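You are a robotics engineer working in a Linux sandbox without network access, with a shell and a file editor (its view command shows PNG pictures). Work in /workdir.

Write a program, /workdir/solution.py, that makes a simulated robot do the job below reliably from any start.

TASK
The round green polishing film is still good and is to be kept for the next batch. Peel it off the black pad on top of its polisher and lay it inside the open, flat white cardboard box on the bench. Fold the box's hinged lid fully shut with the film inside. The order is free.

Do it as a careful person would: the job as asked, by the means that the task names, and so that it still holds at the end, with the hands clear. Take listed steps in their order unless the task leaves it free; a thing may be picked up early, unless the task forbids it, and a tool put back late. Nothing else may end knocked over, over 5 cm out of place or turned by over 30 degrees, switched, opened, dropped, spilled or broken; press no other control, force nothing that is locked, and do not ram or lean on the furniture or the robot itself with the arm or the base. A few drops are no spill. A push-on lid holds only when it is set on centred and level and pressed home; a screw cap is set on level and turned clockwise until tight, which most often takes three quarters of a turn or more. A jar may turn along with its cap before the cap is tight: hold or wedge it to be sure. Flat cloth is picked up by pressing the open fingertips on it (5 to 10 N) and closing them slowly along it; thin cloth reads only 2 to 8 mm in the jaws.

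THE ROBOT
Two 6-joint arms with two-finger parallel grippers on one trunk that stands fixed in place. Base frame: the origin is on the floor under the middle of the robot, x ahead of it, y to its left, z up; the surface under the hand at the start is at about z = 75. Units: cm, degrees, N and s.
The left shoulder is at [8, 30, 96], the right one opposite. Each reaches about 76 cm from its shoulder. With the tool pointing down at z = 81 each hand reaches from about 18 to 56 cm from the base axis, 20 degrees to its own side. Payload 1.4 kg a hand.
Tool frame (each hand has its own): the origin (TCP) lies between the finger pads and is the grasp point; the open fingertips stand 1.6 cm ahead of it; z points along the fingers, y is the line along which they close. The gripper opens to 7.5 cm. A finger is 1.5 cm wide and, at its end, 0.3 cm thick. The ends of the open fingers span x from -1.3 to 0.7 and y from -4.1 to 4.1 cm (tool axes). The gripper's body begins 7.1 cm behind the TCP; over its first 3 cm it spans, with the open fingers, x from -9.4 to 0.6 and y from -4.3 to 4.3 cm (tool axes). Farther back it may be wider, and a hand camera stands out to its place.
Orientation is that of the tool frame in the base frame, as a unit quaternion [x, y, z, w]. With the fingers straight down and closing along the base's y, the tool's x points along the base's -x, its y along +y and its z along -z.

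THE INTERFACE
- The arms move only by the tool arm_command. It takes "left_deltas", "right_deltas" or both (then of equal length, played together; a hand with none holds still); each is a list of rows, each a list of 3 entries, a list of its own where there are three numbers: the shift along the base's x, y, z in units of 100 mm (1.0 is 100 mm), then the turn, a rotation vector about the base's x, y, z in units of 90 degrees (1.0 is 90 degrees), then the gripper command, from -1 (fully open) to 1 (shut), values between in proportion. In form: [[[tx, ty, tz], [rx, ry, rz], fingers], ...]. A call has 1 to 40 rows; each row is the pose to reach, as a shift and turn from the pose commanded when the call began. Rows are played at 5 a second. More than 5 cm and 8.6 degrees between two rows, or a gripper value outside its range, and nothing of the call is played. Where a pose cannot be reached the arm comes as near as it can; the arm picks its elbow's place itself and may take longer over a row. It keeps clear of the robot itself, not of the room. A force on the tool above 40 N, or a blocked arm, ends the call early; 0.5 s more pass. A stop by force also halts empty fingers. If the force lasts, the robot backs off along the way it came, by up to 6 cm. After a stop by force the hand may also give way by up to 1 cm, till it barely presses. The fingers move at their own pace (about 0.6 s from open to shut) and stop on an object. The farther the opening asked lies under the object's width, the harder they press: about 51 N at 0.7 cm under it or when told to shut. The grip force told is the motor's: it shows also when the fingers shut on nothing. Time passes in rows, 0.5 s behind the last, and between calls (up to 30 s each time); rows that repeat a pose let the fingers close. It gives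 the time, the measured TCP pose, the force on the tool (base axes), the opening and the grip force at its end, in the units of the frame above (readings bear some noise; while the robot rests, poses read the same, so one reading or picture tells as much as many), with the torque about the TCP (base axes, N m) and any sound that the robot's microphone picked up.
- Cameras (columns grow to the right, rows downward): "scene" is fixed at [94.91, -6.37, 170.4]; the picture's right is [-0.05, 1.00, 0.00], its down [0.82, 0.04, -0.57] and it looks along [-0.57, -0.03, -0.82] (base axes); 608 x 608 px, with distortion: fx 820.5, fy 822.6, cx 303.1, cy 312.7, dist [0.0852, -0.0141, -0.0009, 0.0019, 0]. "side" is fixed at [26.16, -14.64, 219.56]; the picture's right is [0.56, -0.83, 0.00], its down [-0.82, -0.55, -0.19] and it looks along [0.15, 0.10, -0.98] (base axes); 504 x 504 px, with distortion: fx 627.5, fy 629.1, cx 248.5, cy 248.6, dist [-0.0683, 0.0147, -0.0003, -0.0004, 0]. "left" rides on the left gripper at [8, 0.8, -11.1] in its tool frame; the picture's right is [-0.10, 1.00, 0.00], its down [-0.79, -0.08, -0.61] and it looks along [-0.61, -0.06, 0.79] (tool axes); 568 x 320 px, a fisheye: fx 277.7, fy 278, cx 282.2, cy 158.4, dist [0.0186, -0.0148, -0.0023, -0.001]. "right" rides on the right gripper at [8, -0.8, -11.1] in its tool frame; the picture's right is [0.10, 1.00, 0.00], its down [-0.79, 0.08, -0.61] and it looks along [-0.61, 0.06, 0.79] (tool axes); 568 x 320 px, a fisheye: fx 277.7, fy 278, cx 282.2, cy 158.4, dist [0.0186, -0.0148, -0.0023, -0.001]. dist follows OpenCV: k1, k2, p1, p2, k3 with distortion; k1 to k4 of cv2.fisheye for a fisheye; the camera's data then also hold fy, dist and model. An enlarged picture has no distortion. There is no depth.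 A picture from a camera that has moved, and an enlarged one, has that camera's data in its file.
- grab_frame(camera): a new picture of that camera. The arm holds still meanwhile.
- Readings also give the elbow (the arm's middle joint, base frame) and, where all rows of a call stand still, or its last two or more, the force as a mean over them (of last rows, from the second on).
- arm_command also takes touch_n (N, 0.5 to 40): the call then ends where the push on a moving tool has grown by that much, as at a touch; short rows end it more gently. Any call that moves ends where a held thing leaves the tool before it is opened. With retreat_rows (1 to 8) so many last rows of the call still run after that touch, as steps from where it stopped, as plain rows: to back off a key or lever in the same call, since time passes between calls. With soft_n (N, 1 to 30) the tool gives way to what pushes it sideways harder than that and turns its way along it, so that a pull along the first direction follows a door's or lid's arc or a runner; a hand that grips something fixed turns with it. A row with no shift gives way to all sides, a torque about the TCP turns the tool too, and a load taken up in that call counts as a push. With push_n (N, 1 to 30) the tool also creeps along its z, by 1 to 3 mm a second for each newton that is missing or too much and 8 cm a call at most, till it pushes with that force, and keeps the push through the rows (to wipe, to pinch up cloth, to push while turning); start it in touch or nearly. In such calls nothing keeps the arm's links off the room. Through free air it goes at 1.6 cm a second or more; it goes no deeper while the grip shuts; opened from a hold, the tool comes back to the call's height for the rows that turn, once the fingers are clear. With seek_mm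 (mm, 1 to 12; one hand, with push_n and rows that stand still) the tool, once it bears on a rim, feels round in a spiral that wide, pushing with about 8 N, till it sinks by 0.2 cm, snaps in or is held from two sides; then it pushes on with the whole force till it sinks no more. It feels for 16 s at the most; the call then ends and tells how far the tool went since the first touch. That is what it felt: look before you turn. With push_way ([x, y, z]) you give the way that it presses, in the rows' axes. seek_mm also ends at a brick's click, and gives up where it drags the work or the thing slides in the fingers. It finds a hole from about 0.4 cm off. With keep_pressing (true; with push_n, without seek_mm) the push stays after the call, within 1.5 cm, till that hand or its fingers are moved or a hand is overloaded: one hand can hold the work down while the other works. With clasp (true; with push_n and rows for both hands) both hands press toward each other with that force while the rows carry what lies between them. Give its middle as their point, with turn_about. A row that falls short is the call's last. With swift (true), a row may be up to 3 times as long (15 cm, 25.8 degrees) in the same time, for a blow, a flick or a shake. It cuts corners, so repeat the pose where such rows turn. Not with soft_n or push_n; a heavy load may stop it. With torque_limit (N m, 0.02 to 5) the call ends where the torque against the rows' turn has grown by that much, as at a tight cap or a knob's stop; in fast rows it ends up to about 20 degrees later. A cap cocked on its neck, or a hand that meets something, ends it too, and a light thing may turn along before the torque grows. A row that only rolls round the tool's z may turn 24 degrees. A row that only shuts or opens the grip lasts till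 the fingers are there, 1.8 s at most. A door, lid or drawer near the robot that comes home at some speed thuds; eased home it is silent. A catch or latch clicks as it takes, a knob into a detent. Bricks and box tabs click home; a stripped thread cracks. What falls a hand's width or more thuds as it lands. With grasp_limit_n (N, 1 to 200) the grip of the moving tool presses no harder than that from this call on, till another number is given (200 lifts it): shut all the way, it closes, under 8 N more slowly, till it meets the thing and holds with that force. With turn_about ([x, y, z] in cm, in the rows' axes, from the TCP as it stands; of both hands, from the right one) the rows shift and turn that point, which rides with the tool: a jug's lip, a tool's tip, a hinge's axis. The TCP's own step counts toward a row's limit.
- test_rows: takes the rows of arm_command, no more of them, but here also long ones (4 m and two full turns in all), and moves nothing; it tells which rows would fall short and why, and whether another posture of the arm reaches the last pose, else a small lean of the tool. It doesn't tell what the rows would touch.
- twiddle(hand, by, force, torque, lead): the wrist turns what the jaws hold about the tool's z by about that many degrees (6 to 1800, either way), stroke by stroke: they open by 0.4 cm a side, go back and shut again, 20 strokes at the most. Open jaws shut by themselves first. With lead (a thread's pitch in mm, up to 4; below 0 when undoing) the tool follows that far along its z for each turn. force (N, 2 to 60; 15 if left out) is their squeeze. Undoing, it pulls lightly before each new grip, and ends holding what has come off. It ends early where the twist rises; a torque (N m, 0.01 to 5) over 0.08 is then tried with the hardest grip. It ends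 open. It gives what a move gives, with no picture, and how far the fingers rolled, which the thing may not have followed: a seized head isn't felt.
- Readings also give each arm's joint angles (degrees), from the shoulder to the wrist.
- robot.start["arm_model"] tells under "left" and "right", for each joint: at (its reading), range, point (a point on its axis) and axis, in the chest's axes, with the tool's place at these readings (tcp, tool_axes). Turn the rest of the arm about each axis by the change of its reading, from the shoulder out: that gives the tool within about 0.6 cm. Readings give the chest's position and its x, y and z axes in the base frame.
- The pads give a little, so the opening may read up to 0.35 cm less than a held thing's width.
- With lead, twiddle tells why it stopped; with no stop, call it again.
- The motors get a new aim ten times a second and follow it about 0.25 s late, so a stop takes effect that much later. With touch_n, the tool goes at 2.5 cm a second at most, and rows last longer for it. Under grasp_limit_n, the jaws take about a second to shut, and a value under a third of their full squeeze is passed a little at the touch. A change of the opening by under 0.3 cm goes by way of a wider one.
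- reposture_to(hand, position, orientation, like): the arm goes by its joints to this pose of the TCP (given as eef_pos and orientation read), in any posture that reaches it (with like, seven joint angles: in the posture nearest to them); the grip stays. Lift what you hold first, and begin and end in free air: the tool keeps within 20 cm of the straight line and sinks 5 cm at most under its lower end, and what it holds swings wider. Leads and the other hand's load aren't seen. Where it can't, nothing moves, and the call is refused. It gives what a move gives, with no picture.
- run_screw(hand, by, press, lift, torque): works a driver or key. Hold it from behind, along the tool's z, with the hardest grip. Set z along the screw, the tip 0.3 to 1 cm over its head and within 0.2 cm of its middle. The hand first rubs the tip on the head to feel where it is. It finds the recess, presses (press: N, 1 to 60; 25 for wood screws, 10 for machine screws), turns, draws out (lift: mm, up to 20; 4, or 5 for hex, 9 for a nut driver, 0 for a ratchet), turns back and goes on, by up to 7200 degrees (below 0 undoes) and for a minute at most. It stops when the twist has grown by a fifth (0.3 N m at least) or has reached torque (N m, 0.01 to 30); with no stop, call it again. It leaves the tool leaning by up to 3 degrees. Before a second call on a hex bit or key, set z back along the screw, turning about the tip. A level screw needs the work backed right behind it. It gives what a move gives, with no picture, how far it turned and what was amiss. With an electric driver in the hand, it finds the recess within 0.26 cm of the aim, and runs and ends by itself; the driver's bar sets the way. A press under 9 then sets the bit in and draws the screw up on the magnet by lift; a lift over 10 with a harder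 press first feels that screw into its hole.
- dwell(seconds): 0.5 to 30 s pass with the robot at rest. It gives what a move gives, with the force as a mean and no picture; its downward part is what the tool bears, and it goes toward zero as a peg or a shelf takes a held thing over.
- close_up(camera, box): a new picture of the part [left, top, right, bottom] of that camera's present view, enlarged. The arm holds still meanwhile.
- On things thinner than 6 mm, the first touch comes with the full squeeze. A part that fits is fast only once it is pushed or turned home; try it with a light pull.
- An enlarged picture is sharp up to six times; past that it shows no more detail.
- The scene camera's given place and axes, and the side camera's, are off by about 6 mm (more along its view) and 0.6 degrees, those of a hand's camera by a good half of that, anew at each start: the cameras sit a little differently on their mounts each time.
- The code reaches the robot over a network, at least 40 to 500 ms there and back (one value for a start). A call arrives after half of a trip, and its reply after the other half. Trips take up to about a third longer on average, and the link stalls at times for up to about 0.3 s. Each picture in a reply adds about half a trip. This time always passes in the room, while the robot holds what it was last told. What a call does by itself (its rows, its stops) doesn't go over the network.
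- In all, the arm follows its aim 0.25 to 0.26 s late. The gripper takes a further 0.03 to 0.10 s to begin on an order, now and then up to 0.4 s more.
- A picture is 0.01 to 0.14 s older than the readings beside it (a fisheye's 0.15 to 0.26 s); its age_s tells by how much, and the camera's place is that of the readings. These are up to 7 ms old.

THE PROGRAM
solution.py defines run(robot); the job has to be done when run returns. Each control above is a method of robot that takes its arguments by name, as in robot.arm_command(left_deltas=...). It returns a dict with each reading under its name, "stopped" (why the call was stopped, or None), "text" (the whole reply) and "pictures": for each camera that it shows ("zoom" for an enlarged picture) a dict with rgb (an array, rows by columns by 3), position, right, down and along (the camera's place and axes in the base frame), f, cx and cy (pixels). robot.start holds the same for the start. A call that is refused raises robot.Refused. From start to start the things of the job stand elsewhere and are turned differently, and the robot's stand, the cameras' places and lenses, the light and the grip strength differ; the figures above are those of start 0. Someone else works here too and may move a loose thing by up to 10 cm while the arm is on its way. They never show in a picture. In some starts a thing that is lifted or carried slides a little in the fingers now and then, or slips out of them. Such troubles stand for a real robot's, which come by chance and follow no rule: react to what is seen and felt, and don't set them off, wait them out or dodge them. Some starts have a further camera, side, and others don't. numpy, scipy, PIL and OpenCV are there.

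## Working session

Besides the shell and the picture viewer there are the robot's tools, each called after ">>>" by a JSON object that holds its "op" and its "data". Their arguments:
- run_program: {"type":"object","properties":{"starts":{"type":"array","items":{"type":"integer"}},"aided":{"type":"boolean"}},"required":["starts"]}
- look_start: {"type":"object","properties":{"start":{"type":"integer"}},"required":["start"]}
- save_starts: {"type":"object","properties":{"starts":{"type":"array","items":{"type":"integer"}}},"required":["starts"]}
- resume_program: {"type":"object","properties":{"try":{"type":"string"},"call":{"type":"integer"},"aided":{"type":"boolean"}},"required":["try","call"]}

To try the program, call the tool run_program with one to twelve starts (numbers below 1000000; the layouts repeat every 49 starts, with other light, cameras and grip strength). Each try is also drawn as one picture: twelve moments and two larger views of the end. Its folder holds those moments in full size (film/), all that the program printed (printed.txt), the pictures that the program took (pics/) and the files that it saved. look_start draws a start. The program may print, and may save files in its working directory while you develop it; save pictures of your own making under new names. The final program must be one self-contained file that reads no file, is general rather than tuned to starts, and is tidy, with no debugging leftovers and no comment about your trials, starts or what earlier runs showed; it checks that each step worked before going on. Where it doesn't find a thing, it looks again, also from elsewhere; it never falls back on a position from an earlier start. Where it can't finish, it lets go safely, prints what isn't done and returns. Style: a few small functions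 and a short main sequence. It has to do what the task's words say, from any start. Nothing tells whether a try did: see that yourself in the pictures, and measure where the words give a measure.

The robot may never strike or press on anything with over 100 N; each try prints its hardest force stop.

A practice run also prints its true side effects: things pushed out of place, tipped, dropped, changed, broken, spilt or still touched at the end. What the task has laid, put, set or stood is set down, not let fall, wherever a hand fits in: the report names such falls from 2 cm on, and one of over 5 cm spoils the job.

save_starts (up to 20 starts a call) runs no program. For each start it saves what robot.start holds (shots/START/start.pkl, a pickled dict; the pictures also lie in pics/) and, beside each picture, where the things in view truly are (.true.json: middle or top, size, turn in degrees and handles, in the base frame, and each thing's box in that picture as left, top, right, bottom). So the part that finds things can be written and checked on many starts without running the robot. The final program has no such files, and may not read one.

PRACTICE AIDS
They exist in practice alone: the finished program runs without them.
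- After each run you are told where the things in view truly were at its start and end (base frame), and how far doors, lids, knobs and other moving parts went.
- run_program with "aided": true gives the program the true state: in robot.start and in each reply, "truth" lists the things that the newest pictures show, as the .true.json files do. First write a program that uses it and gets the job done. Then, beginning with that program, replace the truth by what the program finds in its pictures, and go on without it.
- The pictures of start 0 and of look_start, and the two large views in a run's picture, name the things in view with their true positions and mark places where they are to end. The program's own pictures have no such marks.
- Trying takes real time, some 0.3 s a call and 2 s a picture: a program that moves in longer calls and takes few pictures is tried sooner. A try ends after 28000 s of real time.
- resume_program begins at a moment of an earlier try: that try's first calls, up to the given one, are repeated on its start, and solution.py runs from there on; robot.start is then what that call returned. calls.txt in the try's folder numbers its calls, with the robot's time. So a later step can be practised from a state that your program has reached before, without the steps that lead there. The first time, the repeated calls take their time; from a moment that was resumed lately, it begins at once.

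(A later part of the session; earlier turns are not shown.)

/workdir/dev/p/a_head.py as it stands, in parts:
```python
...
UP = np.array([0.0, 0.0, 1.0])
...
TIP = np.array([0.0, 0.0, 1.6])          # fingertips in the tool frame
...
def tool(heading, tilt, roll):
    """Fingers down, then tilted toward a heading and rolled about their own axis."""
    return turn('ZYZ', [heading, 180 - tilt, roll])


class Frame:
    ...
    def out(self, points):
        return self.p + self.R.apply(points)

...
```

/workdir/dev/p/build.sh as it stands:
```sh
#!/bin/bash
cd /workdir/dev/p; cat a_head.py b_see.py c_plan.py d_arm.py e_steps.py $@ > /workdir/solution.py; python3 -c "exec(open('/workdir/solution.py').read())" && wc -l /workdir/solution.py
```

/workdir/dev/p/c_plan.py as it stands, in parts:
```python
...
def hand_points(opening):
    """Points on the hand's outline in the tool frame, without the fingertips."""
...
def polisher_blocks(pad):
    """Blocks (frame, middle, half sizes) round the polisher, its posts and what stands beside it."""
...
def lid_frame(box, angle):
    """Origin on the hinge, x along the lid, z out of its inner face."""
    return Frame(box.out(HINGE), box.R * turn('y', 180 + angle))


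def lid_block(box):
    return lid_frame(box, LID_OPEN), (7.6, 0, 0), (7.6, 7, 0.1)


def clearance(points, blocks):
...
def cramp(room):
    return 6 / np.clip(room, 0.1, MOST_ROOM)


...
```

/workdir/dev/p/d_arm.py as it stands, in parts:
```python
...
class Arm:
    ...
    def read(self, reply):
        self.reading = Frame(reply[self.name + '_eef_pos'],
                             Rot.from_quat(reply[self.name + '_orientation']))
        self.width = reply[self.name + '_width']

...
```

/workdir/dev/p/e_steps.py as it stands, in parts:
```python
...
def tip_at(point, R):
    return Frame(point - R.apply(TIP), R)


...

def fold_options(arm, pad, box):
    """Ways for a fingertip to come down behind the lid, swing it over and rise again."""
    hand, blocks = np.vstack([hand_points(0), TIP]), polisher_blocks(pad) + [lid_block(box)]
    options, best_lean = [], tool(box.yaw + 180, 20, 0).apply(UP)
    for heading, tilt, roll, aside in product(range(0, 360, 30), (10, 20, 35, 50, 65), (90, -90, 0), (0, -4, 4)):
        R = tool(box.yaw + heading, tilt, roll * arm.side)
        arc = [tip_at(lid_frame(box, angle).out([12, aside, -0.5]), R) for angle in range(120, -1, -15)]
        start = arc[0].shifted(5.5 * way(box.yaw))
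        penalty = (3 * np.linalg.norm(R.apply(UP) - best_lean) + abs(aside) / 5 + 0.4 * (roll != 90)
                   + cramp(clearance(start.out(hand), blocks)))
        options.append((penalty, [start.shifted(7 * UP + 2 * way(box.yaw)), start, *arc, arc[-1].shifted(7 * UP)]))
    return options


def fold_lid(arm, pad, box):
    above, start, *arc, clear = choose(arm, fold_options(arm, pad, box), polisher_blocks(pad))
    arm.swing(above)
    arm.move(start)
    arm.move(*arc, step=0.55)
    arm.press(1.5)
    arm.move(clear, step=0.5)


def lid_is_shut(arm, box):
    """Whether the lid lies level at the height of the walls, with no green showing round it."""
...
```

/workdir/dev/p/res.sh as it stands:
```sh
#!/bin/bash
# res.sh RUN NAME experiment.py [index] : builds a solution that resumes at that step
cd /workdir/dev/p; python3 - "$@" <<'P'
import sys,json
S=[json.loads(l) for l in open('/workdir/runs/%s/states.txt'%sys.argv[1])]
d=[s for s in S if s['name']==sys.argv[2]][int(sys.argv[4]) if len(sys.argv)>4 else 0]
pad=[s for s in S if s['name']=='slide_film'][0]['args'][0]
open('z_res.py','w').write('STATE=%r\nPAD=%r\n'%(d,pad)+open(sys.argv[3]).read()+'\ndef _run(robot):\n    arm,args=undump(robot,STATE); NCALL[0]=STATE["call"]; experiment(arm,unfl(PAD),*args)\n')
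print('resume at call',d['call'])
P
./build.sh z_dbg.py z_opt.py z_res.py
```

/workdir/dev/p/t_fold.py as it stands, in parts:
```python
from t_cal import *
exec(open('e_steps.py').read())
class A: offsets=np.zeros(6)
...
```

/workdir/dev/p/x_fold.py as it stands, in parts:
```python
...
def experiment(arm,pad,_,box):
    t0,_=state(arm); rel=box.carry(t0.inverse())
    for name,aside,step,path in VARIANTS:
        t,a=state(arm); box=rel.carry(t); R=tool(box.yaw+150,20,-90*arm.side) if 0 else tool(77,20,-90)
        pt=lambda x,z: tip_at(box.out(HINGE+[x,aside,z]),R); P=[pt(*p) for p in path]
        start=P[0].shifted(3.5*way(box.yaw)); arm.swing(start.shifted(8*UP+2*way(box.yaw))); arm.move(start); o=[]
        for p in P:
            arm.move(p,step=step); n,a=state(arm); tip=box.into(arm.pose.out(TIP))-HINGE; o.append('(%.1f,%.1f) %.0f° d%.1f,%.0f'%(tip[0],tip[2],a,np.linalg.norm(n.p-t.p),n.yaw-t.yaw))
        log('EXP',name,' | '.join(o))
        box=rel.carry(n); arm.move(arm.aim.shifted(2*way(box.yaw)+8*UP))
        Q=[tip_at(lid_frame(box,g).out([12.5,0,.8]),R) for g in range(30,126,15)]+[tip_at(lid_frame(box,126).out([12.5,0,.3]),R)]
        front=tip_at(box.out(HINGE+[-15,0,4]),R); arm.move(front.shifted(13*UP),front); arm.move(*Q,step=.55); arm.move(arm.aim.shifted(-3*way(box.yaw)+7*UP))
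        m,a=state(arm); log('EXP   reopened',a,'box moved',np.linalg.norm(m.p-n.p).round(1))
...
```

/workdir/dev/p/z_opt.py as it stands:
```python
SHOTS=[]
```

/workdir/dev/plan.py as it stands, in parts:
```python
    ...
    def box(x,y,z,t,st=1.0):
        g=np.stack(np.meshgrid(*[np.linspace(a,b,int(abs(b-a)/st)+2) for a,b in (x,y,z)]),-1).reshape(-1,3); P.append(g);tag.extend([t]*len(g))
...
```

```bash
cd /workdir; head -24 runs/022_start23/log.txt | cut -c1-200; python3 -c "
import json
for l in open('runs/021_start23/states.txt'):
    d=json.loads(l); print(d['call'],d['name'],d['side'],d['sent'][0])"; sed -n 84,90p runs/021_start23/calls.txt | cut -c1-100
```

```text
TRUE film [39.2, -3.9, 75.4] top 75.7 box [38.9, -3.7, 75.7] yaw -165.0 tilt 0 hinge -74 lid 125.0 inbox [ 0.27  0.23 -0.3 ]
   !! None ['right hand out of reach, approached as far as the arm can: row 10 (row 10: joint 6 at its end (1 is at the shoulder); short by 0.5 cm and 1.0 degrees)']
#90 experiment:938 r t 160.1 cmd [ 40.77 -25.53  96.61] lag [4.01 7.32 4.26] dR [  0.8  -8.9 -29.7] w 0.0 F [0.1 1.3 1.2] cl 9.0 el 87
   !! None ['right hand out of reach, approached as far as the arm can: row 1 (row 1: joint 6 at its end (1 is at the shoulder); short by 0.7 cm and 2.0 degrees)']
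#91 experiment:938 r t 161.0 cmd [ 40.19 -23.62  88.61] lag [ 4.35  5.39 11.87] dR [  0.4  -8.1 -29.2] w 0.0 F [0.  1.6 1.6] cl 9.0 el 91
   !! None ['right hand out of reach, approached as far as the arm can: row 1 (row 1: joint 6 at its end (1 is at the shoulder); short by 0.3 cm and 1.0 degrees)']
#92 experiment:940 r t 161.8 cmd [ 39.18 -20.27  88.61] lag [ 5.2   2.01 11.49] dR [  0.2  -7.8 -29.1] w 0.0 F [ 2.1 -1.3  2.5] cl 9.0 el 90
   !! None ['right hand out of reach, approached as far as the arm can: row 1 (row 1: joint 6 at its end (1 is at the shoulder); short by 0.4 cm and 1.0 degrees)']
#94 experiment:940 r t 162.8 cmd [ 38.74 -18.83  88.61] lag [ 5.4   0.64 11.08] dR [  0.1  -7.2 -28.9] w 0.0 F [0.8 0.  0.5] cl 9.0 el 91
   !! None ['right hand out of reach, approached as far as the arm can: row 2 (row 2: joint 6 at its end (1 is at the shoulder); short by 0.5 cm and 2.0 degrees)']
#96 experiment:940 r t 164.1 cmd [ 38.16 -16.92  88.61] lag [ 5.72 -0.97 10.55] dR [ -0.1  -7.  -28.4] w 0.0 F [ 1.9 -0.3  1.7] cl 9.0 el 92
   !! None ['right hand out of reach, approached as far as the arm can: row 2 (row 2: joint 6 at its end (1 is at the shoulder); short by 0.5 cm and 2.0 degrees)']
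#98 experiment:940 r t 165.3 cmd [ 37.59 -15.01  88.61] lag [ 5.97 -2.55 10.02] dR [ -0.3  -6.7 -27.6] w 0.0 F [2.8 0.7 1.5] cl 9.0 el 93
   !! None ['right hand out of reach, approached as far as the arm can: row 2 (row 2: joint 6 at its end (1 is at the shoulder); short by 0.4 cm and 2.0 degrees)']
#100 experiment:940 r t 166.5 cmd [ 37.01 -13.09  88.61] lag [ 6.21 -4.07  9.46] dR [ -0.3  -6.4 -26.9] w 0.0 F [ 1.6 -0.1  0.3] cl 9.0 el 94
   !! None ['right hand out of reach, approached as far as the arm can: row 2 (row 2: joint 6 at its end (1 is at the shoulder); short by 0.5 cm and 2.0 degrees)']
#102 experiment:940 r t 167.8 cmd [ 36.43 -11.18  88.61] lag [ 6.48 -5.54  9.19] dR [ -0.3  -6.2 -26.3] w 0.0 F [2.  0.  0.5] cl 9.0 el 95
   !! None ['right hand out of reach, approached as far as the arm can: row 2 (row 2: joint 6 at its end (1 is at the shoulder); short by 0.4 cm and 1.0 degrees)']
#104 experiment:940 r t 169.0 cmd [35.85 -9.26 88.01] lag [ 6.74 -7.14  9.37] dR [ -0.4  -5.8 -25.7] w 0.0 F [3.1 0.3 1. ] cl 9.0 el 95
   !! None ['right hand out of reach, approached as far as the arm can: row 4 (row 4: joint 6 at its end (1 is at the shoulder); short by 0.5 cm and 1.0 degrees)']
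#106 experiment:940 r t 170.6 cmd [35.27 -7.35 87.01] lag [ 6.42 -7.93  9.43] dR [ -0.4  -5.3 -23.6] w 0.0 F [2.1 0.7 2.1] cl 9.0 el 96
EXP level -4 (8.4,22.1) 125° d0.0,0 | (8.2,21.7) 125° d0.0,0 | (7.9,21.2) 125° d0.0,0 | (7.4,20.7) 125° d0.0,0 | (7.0,20.1) 125° d0.0,0 | (6.4,19.8) 125° d0.0,0 | (6.0,19.4) 125° d0.0,0 | (4.7,18.5) 1
   !! None ['right hand out of reach, approached as far as the arm can: row 3 (row 3: joint 6 at its end (1 is at the shoulder); short by 1.0 cm and 0.0 degrees)']
#108 experiment:942 r t 172.0 cmd [ 42.27 -17.19 104.44] lag [-0.66  1.72 -6.84] dR [-0.2  0.5 -0. ] w 0.0 F [ 0.8 -0.8 -1.8] cl 9.0 el 80
12 find_box 1 [40.77332974640646, 20.68251437630924, 113.0]
20 peel_film 1 [50.66422429137706, 10.3681485654932, 115.14825249183258]
20 slide_film 1 [50.66422429137706, 10.3681485654932, 115.14825249183258]
45 lay_film 1 [47.78379778496837, 6.1448724512885144, 114.66203571809154]
46 find_box 1 [39.06773246789117, 15.295130412973101, 114.8129799387959]
74 centre_film 1 [37.80257650098887, -4.423005255560281, 89.36063149130086]
87 fold_lid -1 [44.12175118650735, -10.865553324598544, 104.0]
84 153.9 s grab_frame
85 157.9 s arm_command
86 158.1 s grab_frame
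87 158.2 s close_up
88 163.9 s arm_command
89 166.1 s arm_command
90 174.8 s arm_command
```

```bash
cd /workdir/dev/p; sed -i 's/R=tool(box.yaw+150,20,-90\*arm.side) if 0 else tool(77,20,-90)/R=tool(77,20,0)/' x_fold.py; ./res.sh 021_start23 fold_lid x_fold.py
```

```text
resume at call 87
954 /workdir/solution.py
```

>>> {"op": "resume_program", "data": {"try": "021_start23", "call": 87, "aided": true}}

```text
start 23: the program ran to its end; ended at 317 s after 92 calls; force stops 0; side effects: film box bench was pushed out of place; picture: runs/023_start23/film.png
truly, at the start (base frame, cm): polishing film middle [66.8, 3.1, 101.9]; lapping film box middle [38.9, -3.7, 75.7], turned -165.0 degrees; film box lid middle [41.8, -14.4, 82.3], turned to 125.0 degrees (shut 0.0, open 125.0); waste water tub middle [46.0, -28.5, 80.0], turned -90.0 degrees; bottle cap middle [51.3, 21.7, 90.2], turned -70.0 degrees; water bottle middle [51.3, 21.7, 82.8], turned -70.0 degrees; mains switch middle [48.4, 43.4, 78.5], turned to 12.0 degrees (shut -12.0, open 12.0); masking tape roll middle [54.4, 32.3, 76.0], turned -60.0 degrees; start key middle [50.4, 46.2, 87.0], slid to -0.0 (shut 0.0, open 0.1); clear key middle [50.4, 48.4, 87.0], slid to -0.0 (shut 0.0, open 0.1); jog key middle [50.4, 50.6, 87.0], slid to -0.0 (shut 0.0, open 0.1); bottle cap middle [61.0, -40.5, 90.2], turned -70.0 degrees; mode key middle [51.1, 8.7, 87.0], slid to -0.0 (shut 0.0, open 0.1); water bottle middle [61.0, -40.5, 82.8], turned -70.0 degrees; front right clamp lever middle [54.7, 42.4, 104.3], turned to 112.0 degrees (shut 0.0, open 115.0); down key middle [50.4, 52.9, 87.0], slid to -0.0 (shut 0.0, open 0.1)
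truly, at the end (base frame, cm): polishing film middle [42.5, 8.4, 75.4]; lapping film box middle [42.1, 8.7, 75.7], turned 178.0 degrees; film box lid middle [41.9, -0.6, 83.2], turned to 109.0 degrees (shut 0.0, open 125.0); jog key middle [51.0, 2.0, 87.0], slid to -0.0 (shut 0.0, open 0.1); clear key middle [50.9, -0.3, 87.0], slid to -0.0 (shut 0.0, open 0.1); down key middle [51.0, 4.2, 87.0], slid to -0.0 (shut 0.0, open 0.1); start key middle [50.9, -2.5, 87.0], slid to -0.0 (shut 0.0, open 0.1); up key middle [51.0, 6.5, 87.0], slid to -0.0 (shut 0.0, open 0.1); mode key middle [51.1, 8.7, 87.0], slid to -0.0 (shut 0.0, open 0.1); mains switch middle [48.9, -5.2, 78.5], turned to 12.0 degrees (shut -12.0, open 12.0); front right clamp lever middle [56.9, -7.9, 104.3], turned to 0.0 degrees (shut 0.0, open 115.0); front left clamp lever middle [56.4, 13.6, 104.3], turned to 0.0 degrees (shut 0.0, open 115.0); bottle cap middle [51.4, 21.9, 90.2], turned -70.0 degrees; second fibre polisher middle [63.6, 2.8, 91.2], turned -91.0 degrees; platen crank middle [66.1, 2.8, 100.0], turned to 0.0 degrees (shut 0.0, open 360.0); water bottle middle [51.4, 21.9, 82.8], turned -70.0 degrees
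truly, parts that move: film box lid turns from 0 (shut) to 125 (open) degrees: 125 at the start, 52.7 to 125 on the way, 109 at the end; mains switch turns from -12 (shut) to 12 (open) degrees: 12 at the start, 12 to 12 on the way, 12 at the end; start key slides from 0 (shut) to 1 (open) mm: -0 at the start, -0 to -0 on the way, -0 at the end; clear key slides from 0 (shut) to 1 (open) mm: -0 at the start, -0 to -0 on the way, -0 at the end; jog key slides from 0 (shut) to 1 (open) mm: -0 at the start, -0 to -0 on the way, -0 at the end; mode key slides from 0 (shut) to 1 (open) mm: -0 at the start, -0 to -0 on the way, -0 at the end; front right clamp lever turns from 0 (shut) to 115 (open) degrees: 112 at the start, 0 to 112 on the way, 0 at the end; down key slides from 0 (shut) to 1 (open) mm: -0 at the start, -0 to -0 on the way, -0 at the end
```

```bash
cd /workdir; grep "EXP\|!!" runs/023_start23/log.txt | cut -c1-300
```

```text
EXP level -4 (8.5,10.5) 125° d0.0,0 | (7.1,10.5) 125° d1.4,-3 | (5.1,10.5) 125° d3.2,-5 | (3.1,10.5) 125° d5.0,-8 | (1.2,10.5) 125° d6.7,-13 | (-0.8,10.7) 124° d8.2,-17 | (-2.7,10.4) 125° d10.1,-21 | (-4.9,9.3) 124° d12.8,-25
EXP   reopened 125.0 box moved 0.0
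EXP arc 0 (7.7,9.7) 125° d1.9,1 | (6.2,10.6) 120° d2.2,1 | (4.8,11.4) 115° d2.4,-0 | (2.7,12.0) 106° d2.4,-0 | (0.6,12.3) 97° d2.4,-0 | (-1.5,12.3) 88° d2.4,-0 | (-3.5,11.8) 80° d2.4,-0 | (-5.5,11.1) 72° d2.4,-0
EXP   reopened 125.0 box moved 0.2
EXP arc -4 (7.7,9.6) 125° d1.0,0 | (6.3,10.6) 120° d1.3,-1 | (4.7,11.4) 113° d1.3,-1 | (2.6,12.0) 104° d1.3,-1 | (0.6,12.3) 95° d1.3,-1 | (-1.3,12.2) 86° d1.3,-1 | (-3.6,11.8) 77° d1.3,-1 | (-5.5,11.0) 68° d1.3,-1
EXP   reopened 125.0 box moved 0.1
EXP arc -4 fast (7.7,9.7) 124° d0.8,0 | (0.7,12.2) 95° d1.3,0 | (-5.4,11.0) 68° d1.3,0
EXP   reopened 109.0 box moved 4.8
```

```bash
cd /workdir/dev/p; python3 - <<'P'
s=open('e_steps.py').read()
old=s[s.index("def fold_options("):s.index("def fold_lid(")]
new='''def fold_options(arm, pad, box):
    """Ways for a fingertip to come down behind the lid, swing it over and rise again.

    The tip must be rising when it meets the lid, or it pushes the light box along.
    """
    hand, blocks = np.vstack([hand_points(0), TIP]), polisher_blocks(pad) + [lid_block(box)]
    stations = [(130, 21.5), (135, 15), *product(range(130, -1, -13), [12.4]), (30, 14.5)]
    options, best_lean = [], tool(box.yaw + 180, 25, 0).apply(UP)
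    for heading, tilt, roll, aside in product(range(0, 360, 30), (10, 25, 35, 50, 65), (90, -90, 0), (0, -4, 4)):
        R = tool(box.yaw + heading, tilt, roll * arm.side)
        poses = [tip_at(lid_frame(box, angle).out([out, aside, -0.5]), R) for angle, out in stations]
        options.append((3 * np.linalg.norm(R.apply(UP) - best_lean) + abs(aside) / 5 + (roll == 0)
                        + cramp(clearance(poses[1].out(hand), blocks)), poses))
    return options


'''
s=s.replace(old,new)
open('e_steps.py','w').write(s)
P
python3 t_sim.py "[5,7,23,47,15,10,46,19,0]"; cat > x_f2.py <<'P'
SHOTS=[]
def experiment(arm,pad,_,box):
    PADS.append(pad); fold_lid(arm,pad,box); lid_is_shut(arm,box)
P
./res.sh 021_start23 fold_lid x_f2.py
```

```text
 5  163s swap {fold_lid: (1.7, lid, tip)} {'slide_film': 2.2}
 7  158s swap {withdraw: (2.7, tub, tip), fold_lid: (1.7, lid, tip)} 
23  162s swap {withdraw: (2.7, tub, tip), fold_lid: (0.7, lid, tip)} 
47  151s swap {withdraw: (2.7, tub, tip), fold_lid: (0.7, lid, tip)} 
15  162s swap {fold_lid: (0.7, lid, tip)} 
10  169s swap {withdraw: (1.7, body, body), fold_lid: (1.7, lid, tip)} 
46  161s  {look_at_pad<slide_film: (3.1, post, finger), slide_film: (1.5, platen, finger), peel_film: (1.5, post, tip), fold_lid: (1.7, lid, tip)} 
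19  181s swap {withdraw: (2.6, tub, tip), look_at_pad<slide_film: (3.3, post, finger), slide_film: (1.5, platen, finger), fold_lid: (1.7, lid, tip)} 
 0  162s swap {fold_lid: (1.7, lid, tip)} 
resume at call 87
936 /workdir/solution.py
```

>>> {"op": "resume_program", "data": {"try": "021_start23", "call": 87, "aided": true}}

```text
start 23: the program ran to its end; ended at 197 s after 10 calls; force stops 0; side effects: none; picture: runs/024_start23/film.png
truly, at the start (base frame, cm): polishing film middle [66.8, 3.1, 101.9]; lapping film box middle [38.9, -3.7, 75.7], turned -165.0 degrees; film box lid middle [41.8, -14.4, 82.3], turned to 125.0 degrees (shut 0.0, open 125.0); waste water tub middle [46.0, -28.5, 80.0], turned -90.0 degrees; bottle cap middle [51.3, 21.7, 90.2], turned -70.0 degrees; water bottle middle [51.3, 21.7, 82.8], turned -70.0 degrees; mains switch middle [48.4, 43.4, 78.5], turned to 12.0 degrees (shut -12.0, open 12.0); masking tape roll middle [54.4, 32.3, 76.0], turned -60.0 degrees; start key middle [50.4, 46.2, 87.0], slid to -0.0 (shut 0.0, open 0.1); clear key middle [50.4, 48.4, 87.0], slid to -0.0 (shut 0.0, open 0.1); jog key middle [50.4, 50.6, 87.0], slid to -0.0 (shut 0.0, open 0.1); bottle cap middle [61.0, -40.5, 90.2], turned -70.0 degrees; mode key middle [51.1, 8.7, 87.0], slid to -0.0 (shut 0.0, open 0.1); water bottle middle [61.0, -40.5, 82.8], turned -70.0 degrees; front right clamp lever middle [54.7, 42.4, 104.3], turned to 112.0 degrees (shut 0.0, open 115.0); down key middle [50.4, 52.9, 87.0], slid to -0.0 (shut 0.0, open 0.1)
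truly, at the end (base frame, cm): polishing film middle [39.2, -3.6, 75.4]; lapping film box middle [38.9, -3.3, 75.7], turned -166.0 degrees; film box lid middle [38.9, -3.2, 76.5], turned to -0.0 degrees (shut 0.0, open 125.0); front right clamp lever middle [56.9, -7.9, 104.3], turned to 0.0 degrees (shut 0.0, open 115.0); start key middle [50.9, -2.5, 87.0], slid to -0.0 (shut 0.0, open 0.1); clear key middle [50.9, -0.3, 87.0], slid to -0.0 (shut 0.0, open 0.1); jog key middle [51.0, 2.0, 87.0], slid to -0.0 (shut 0.0, open 0.1); down key middle [51.0, 4.2, 87.0], slid to -0.0 (shut 0.0, open 0.1); up key middle [51.0, 6.5, 87.0], slid to -0.0 (shut 0.0, open 0.1); mode key middle [51.1, 8.7, 87.0], slid to -0.0 (shut 0.0, open 0.1); mains switch middle [48.9, -5.2, 78.5], turned to 12.0 degrees (shut -12.0, open 12.0); rubber polishing pad middle [66.8, 3.1, 101.6], turned -90.0 degrees; platen middle [66.8, 3.1, 100.8], turned to -0.0 degrees (shut 0.0, open 360.0); front left clamp lever middle [56.4, 13.6, 104.3], turned to 0.0 degrees (shut 0.0, open 115.0); second fibre polisher middle [63.6, 2.8, 91.2], turned -91.0 degrees; back right clamp lever middle [75.1, -8.1, 104.3], turned to 0.0 degrees (shut 0.0, open 115.0)
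truly, parts that move: film box lid turns from 0 (shut) to 125 (open) degrees: 125 at the start, -0 to 125 on the way, -0 at the end; mains switch turns from -12 (shut) to 12 (open) degrees: 12 at the start, 12 to 12 on the way, 12 at the end; start key slides from 0 (shut) to 1 (open) mm: -0 at the start, -0 to -0 on the way, -0 at the end; clear key slides from 0 (shut) to 1 (open) mm: -0 at the start, -0 to -0 on the way, -0 at the end; jog key slides from 0 (shut) to 1 (open) mm: -0 at the start, -0 to -0 on the way, -0 at the end; mode key slides from 0 (shut) to 1 (open) mm: -0 at the start, -0 to -0 on the way, -0 at the end; front right clamp lever turns from 0 (shut) to 115 (open) degrees: 112 at the start, 0 to 112 on the way, 0 at the end; down key slides from 0 (shut) to 1 (open) mm: -0 at the start, -0 to -0 on the way, -0 at the end
```

```bash
cd /workdir/dev/p; ls -la; cat build.sh; cat a_head.py; cat d_arm.py
```

```text
total 192
drwxr-xr-x 2 agent agent  4096 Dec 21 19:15 .
drwxr-xr-x 3 agent agent  4096 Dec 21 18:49 ..
-rw-r--r-- 1 agent agent  2500 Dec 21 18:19 a_head.py
-rw-r--r-- 1 agent agent  8764 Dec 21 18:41 b_see.py
-rwxr-xr-x 1 agent agent   196 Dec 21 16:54 build.sh
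-rw-r--r-- 1 agent agent  4708 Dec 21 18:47 c_plan.py
-rw-r--r-- 1 agent agent  5330 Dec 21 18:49 d_arm.py
-rw-r--r-- 1 agent agent 14810 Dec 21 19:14 e_steps.py
-rwxr-xr-x 1 agent agent   646 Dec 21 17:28 res.sh
-rw-r--r-- 1 agent agent  1536 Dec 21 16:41 t_box.py
-rw-r--r-- 1 agent agent  1106 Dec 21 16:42 t_box2.py
-rw-r--r-- 1 agent agent  1792 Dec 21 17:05 t_cal.py
-rw-r--r-- 1 agent agent  1551 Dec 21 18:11 t_fold.py
-rw-r--r-- 1 agent agent  1297 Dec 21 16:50 t_lid.py
-rw-r--r-- 1 agent agent   794 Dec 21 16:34 t_place.py
-rw-r--r-- 1 agent agent  1261 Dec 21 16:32 t_plan.py
-rw-r--r-- 1 agent agent  1042 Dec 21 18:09 t_plan2.py
-rw-r--r-- 1 agent agent   888 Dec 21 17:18 t_prof.py
-rw-r--r-- 1 agent agent   653 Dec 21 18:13 t_rest.py
-rw-r--r-- 1 agent agent   843 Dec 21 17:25 t_ring.py
-rw-r--r-- 1 agent agent   602 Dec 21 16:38 t_scene.py
-rw-r--r-- 1 agent agent   557 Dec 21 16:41 t_scene2.py
-rw-r--r-- 1 agent agent  1523 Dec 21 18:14 t_shut.py
-rw-r--r-- 1 agent agent  2516 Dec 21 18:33 t_sight.py
-rw-r--r-- 1 agent agent  2096 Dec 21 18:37 t_sight2.py
-rw-r--r-- 1 agent agent  4101 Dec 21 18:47 t_sim.py
-rw-r--r-- 1 agent agent  1643 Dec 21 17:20 t_tip.py
-rw-r--r-- 1 agent agent  1344 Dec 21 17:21 t_tip2.py
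-rw-r--r-- 1 agent agent  1173 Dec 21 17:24 t_tip3.py
-rw-r--r-- 1 agent agent   864 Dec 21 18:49 t_wd.py
-rw-r--r-- 1 agent agent  2603 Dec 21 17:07 t_x.py
-rw-r--r-- 1 agent agent  2029 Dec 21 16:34 x_data.py
-rw-r--r-- 1 agent agent   106 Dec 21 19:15 x_f2.py
-rw-r--r-- 1 agent agent  1668 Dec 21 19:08 x_fold.py
-rw-r--r-- 1 agent agent   846 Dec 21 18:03 x_osc.py
-rw-r--r-- 1 agent agent  1165 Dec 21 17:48 x_stroke.py
-rw-r--r-- 1 agent agent  5570 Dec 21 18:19 z_dbg.py
-rw-r--r-- 1 agent agent     9 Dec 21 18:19 z_opt.py
-rw-r--r-- 1 agent agent  1485 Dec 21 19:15 z_res.py
#!/bin/bash
cd /workdir/dev/p; cat a_head.py b_see.py c_plan.py d_arm.py e_steps.py $@ > /workdir/solution.py; python3 -c "exec(open('/workdir/solution.py').read())" && wc -l /workdir/solution.py
"""Take the green film off its polisher, lay it in its box and fold the lid shut.

The film lies flush on its pad, so a fingertip first slides its edge out over
the rim. The jaws pinch that edge, lift the film off and roll it down into the
box. A fingertip then swings the lid shut. Units are cm and degrees.
"""
from itertools import product

import cv2
import numpy as np
from scipy import ndimage
from scipy.optimize import least_squares
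from scipy.spatial.transform import Rotation as Rot

UP = np.array([0.0, 0.0, 1.0])
BENCH_Z = 75.0
FILM_R = 6.35
PLATE = np.array([-0.7, -0.3, -3.4])     # middle of the polisher's top plate from its pad
PLATE_HALF, POST_OFF = 11.9, 9.4
RIM_HALF, RIM_HIGH, FLOOR = 6.9, 1.4, 0.4
HINGE = np.array([7.0, 0.0, 1.5])        # box frame: on the bench, x toward the hinge
LID_HALF, LID_OPEN = 7.05, 125.0
TIP = np.array([0.0, 0.0, 1.6])          # fingertips in the tool frame
FINGER = np.array([[0.85, 2.27, -6.2], [0.84, 2.25, -5.45],      # a shut finger's outline
                   [0.79, 0.65, -1.45], [0.75, 0.2, 1.3]])       # as the hand's camera sees it
WRIST = np.array([4.42, 0.0, 16.6])      # TCP from the wrist's centre, tool axes
UPPER_ARM, FOREARM, WRIST_LINK = 26.4, 25.22, 7.41
JAWS_AJAR = 2.2
MOST_ROOM = 3.5                          # more room round the hand is of no use


class GiveUp(Exception):
    """A step could not be done."""


def turn(axes, angles):
    return Rot.from_euler(axes, angles, degrees=True)


def way(azimuth):
    return np.array([np.cos(np.radians(azimuth)), np.sin(np.radians(azimuth)), 0.0])


def bearing(vector):
    return np.degrees(np.arctan2(vector[1], vector[0]))


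def tool(heading, tilt, roll):
    """Fingers down, then tilted toward a heading and rolled about their own axis."""
    return turn('ZYZ', [heading, 180 - tilt, roll])


class Frame:
    """A place and an orientation."""

    def __init__(self, p, R):
        self.p, self.R = np.array(p, float), R

    def out(self, points):
        return self.p + self.R.apply(points)

    def into(self, points):
        return self.R.inv().apply(points - self.p)

    def carry(self, other):
        return Frame(self.out(other.p), self.R * other.R)

    def inverse(self):
        return Frame(self.into(np.zeros(3)), self.R.inv())

    def shifted(self, shift):
        return Frame(self.p + shift, self.R)

    @property
    def yaw(self):
        return bearing(self.R.apply([1, 0, 0]))


def level(p, yaw=0.0):
    return Frame(p, turn('z', yaw))


# ---------------------------------------------------------------- moving

class Arm:
    """One arm. Its joints read some degrees off; `offsets` is learnt from what its camera sees."""

    def __init__(self, robot, side):
        self.robot, self.side, self.name = robot, side, 'left' if side > 0 else 'right'
        self.base, self.opening = np.array([6.0, 30 * side, 0]), 7.5
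        self.offsets, self.sightings, self.mount = np.zeros(6), [], level([0, 0, 0])
        self.read(robot.start)
        self.sent = self.reading

    def read(self, reply):
        self.reading = Frame(reply[self.name + '_eef_pos'],
                             Rot.from_quat(reply[self.name + '_orientation']))
        self.width = reply[self.name + '_width']

    def corrected(self, pose, sign=1):
        return tool_pose(self.side, joints(self.side, pose) + sign * self.offsets)

    @property
    def pose(self):
        return self.corrected(self.reading)

    @property
    def aim(self):
        return self.corrected(self.sent)

    @property
    def holds(self):
        return self.opening == 0 and self.width > 0.07

    def radial(self, point):
        return bearing(point - self.base)

    def play(self, poses):
        for first in range(0, len(poses), 40):
            part = [self.corrected(pose, -1) for pose in poses[first:first + 40]]
            rows = [[((pose.p - self.sent.p) / 10).tolist(),
                     ((pose.R * self.sent.R.inv()).as_rotvec(degrees=True) / 90).tolist(),
                     1 - self.opening / 3.75] for pose in part]
            reply = self.robot.arm_command(**{self.name + '_deltas': rows})
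            self.read(reply)
            cut_short = reply['stopped'] or 'out of reach' in reply['text']
            self.sent = self.reading if cut_short else part[-1]
            if reply['stopped']:
                raise GiveUp(reply['stopped'])

    def move(self, *goals, step=1.0):
        """Straight lines through the goals, `step` cm a row."""
        poses, start = [], self.aim
        for goal in goals:
            shift, spin = goal.p - start.p, (goal.R * start.R.inv()).as_rotvec()
            count = int(max(np.linalg.norm(shift) / step, np.linalg.norm(spin) / 0.1)) + 1
            poses += [Frame(start.p + t * shift, Rot.from_rotvec(t * spin) * start.R)
                      for t in np.linspace(0, 1, count + 1)[1:]]
            start = goal
        self.play(poses)

    def swing(self, goal):
        """A long move that keeps every joint between its two end values."""
        start, end = joints(self.side, self.aim), joints(self.side, goal)
        count = int(np.linalg.norm((end - start) / [0.04, 0.04, 0.05, 0.07, 0.07, 0.1])) + 1
        self.play([tool_pose(self.side, start + t * (end - start))
                   for t in np.linspace(0, 1, count + 1)[1:]])

    def settle(self, goal):
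        """Lead the aim on until the soft joints bring the hand to the goal; gives the miss."""
        self.move(goal, step=0.5)
        for _ in range(3):
            miss = goal.p - self.pose.p
            if np.linalg.norm(miss) < 0.15 or np.linalg.norm(self.aim.p + miss - goal.p) > 1.5:
                break
            self.move(Frame(self.aim.p + miss, goal.R * self.pose.R.inv() * self.aim.R), step=0.5)
        return np.linalg.norm(goal.p - self.pose.p)

    def press(self, lead):
        """Come down until something holds the hand `lead` cm above its aim."""
        for _ in range(6):
            short = lead - (self.pose.p[2] - self.aim.p[2])
            if short < 0.15:
                return
            self.move(self.aim.shifted(-short * UP), step=0.3)

    def grip(self, opening):
        self.opening = opening
        self.play([self.aim] * 5)

    def picture(self):
        return self.robot.grab_frame(camera=self.name)['pictures'][self.name]

    def view(self, points=None):
        """What the hand's camera sees, enlarged to the given points if any."""
        error = self.pose.carry(self.mount).carry(self.reading.inverse())
        view = View(self.picture(), error)
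        if points is None:
            return view
        pixels, size = view.pixels(points).reshape(-1, 2), np.array(view.grey.shape[::-1])
        box = [*np.clip(pixels.min(0), 0, size - 40), *np.clip(pixels.max(0), 40, size)]
        reply = self.robot.close_up(camera=self.name, box=[int(edge) for edge in box])
        return View(reply['pictures']['zoom'], error)

    def learn(self, seen, place, doubts):
        """Refit the offsets so that all things seen lie level and at their known places.

        `doubts` are those of x, y, z and the tilt. Gives the thing just seen as it then appears.
        """
        local = self.pose.inverse().carry(seen)
        self.sightings.append((joints(self.side, self.reading), local, place, doubts))

        def misses(offsets):
            found = [np.degrees(offsets) / 3]
            for q, local, place, doubts in self.sightings:
                thing = tool_pose(self.side, q + offsets).carry(local)
                found += [(thing.p - place) / doubts[:3], np.degrees(thing.R.apply(UP)[:2]) / doubts[3]]
            return np.concatenate(found)

        self.offsets = least_squares(misses, self.offsets, loss='soft_l1', f_scale=2).x
        seen = self.pose.carry(local)
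        return level(seen.p, seen.yaw)
```

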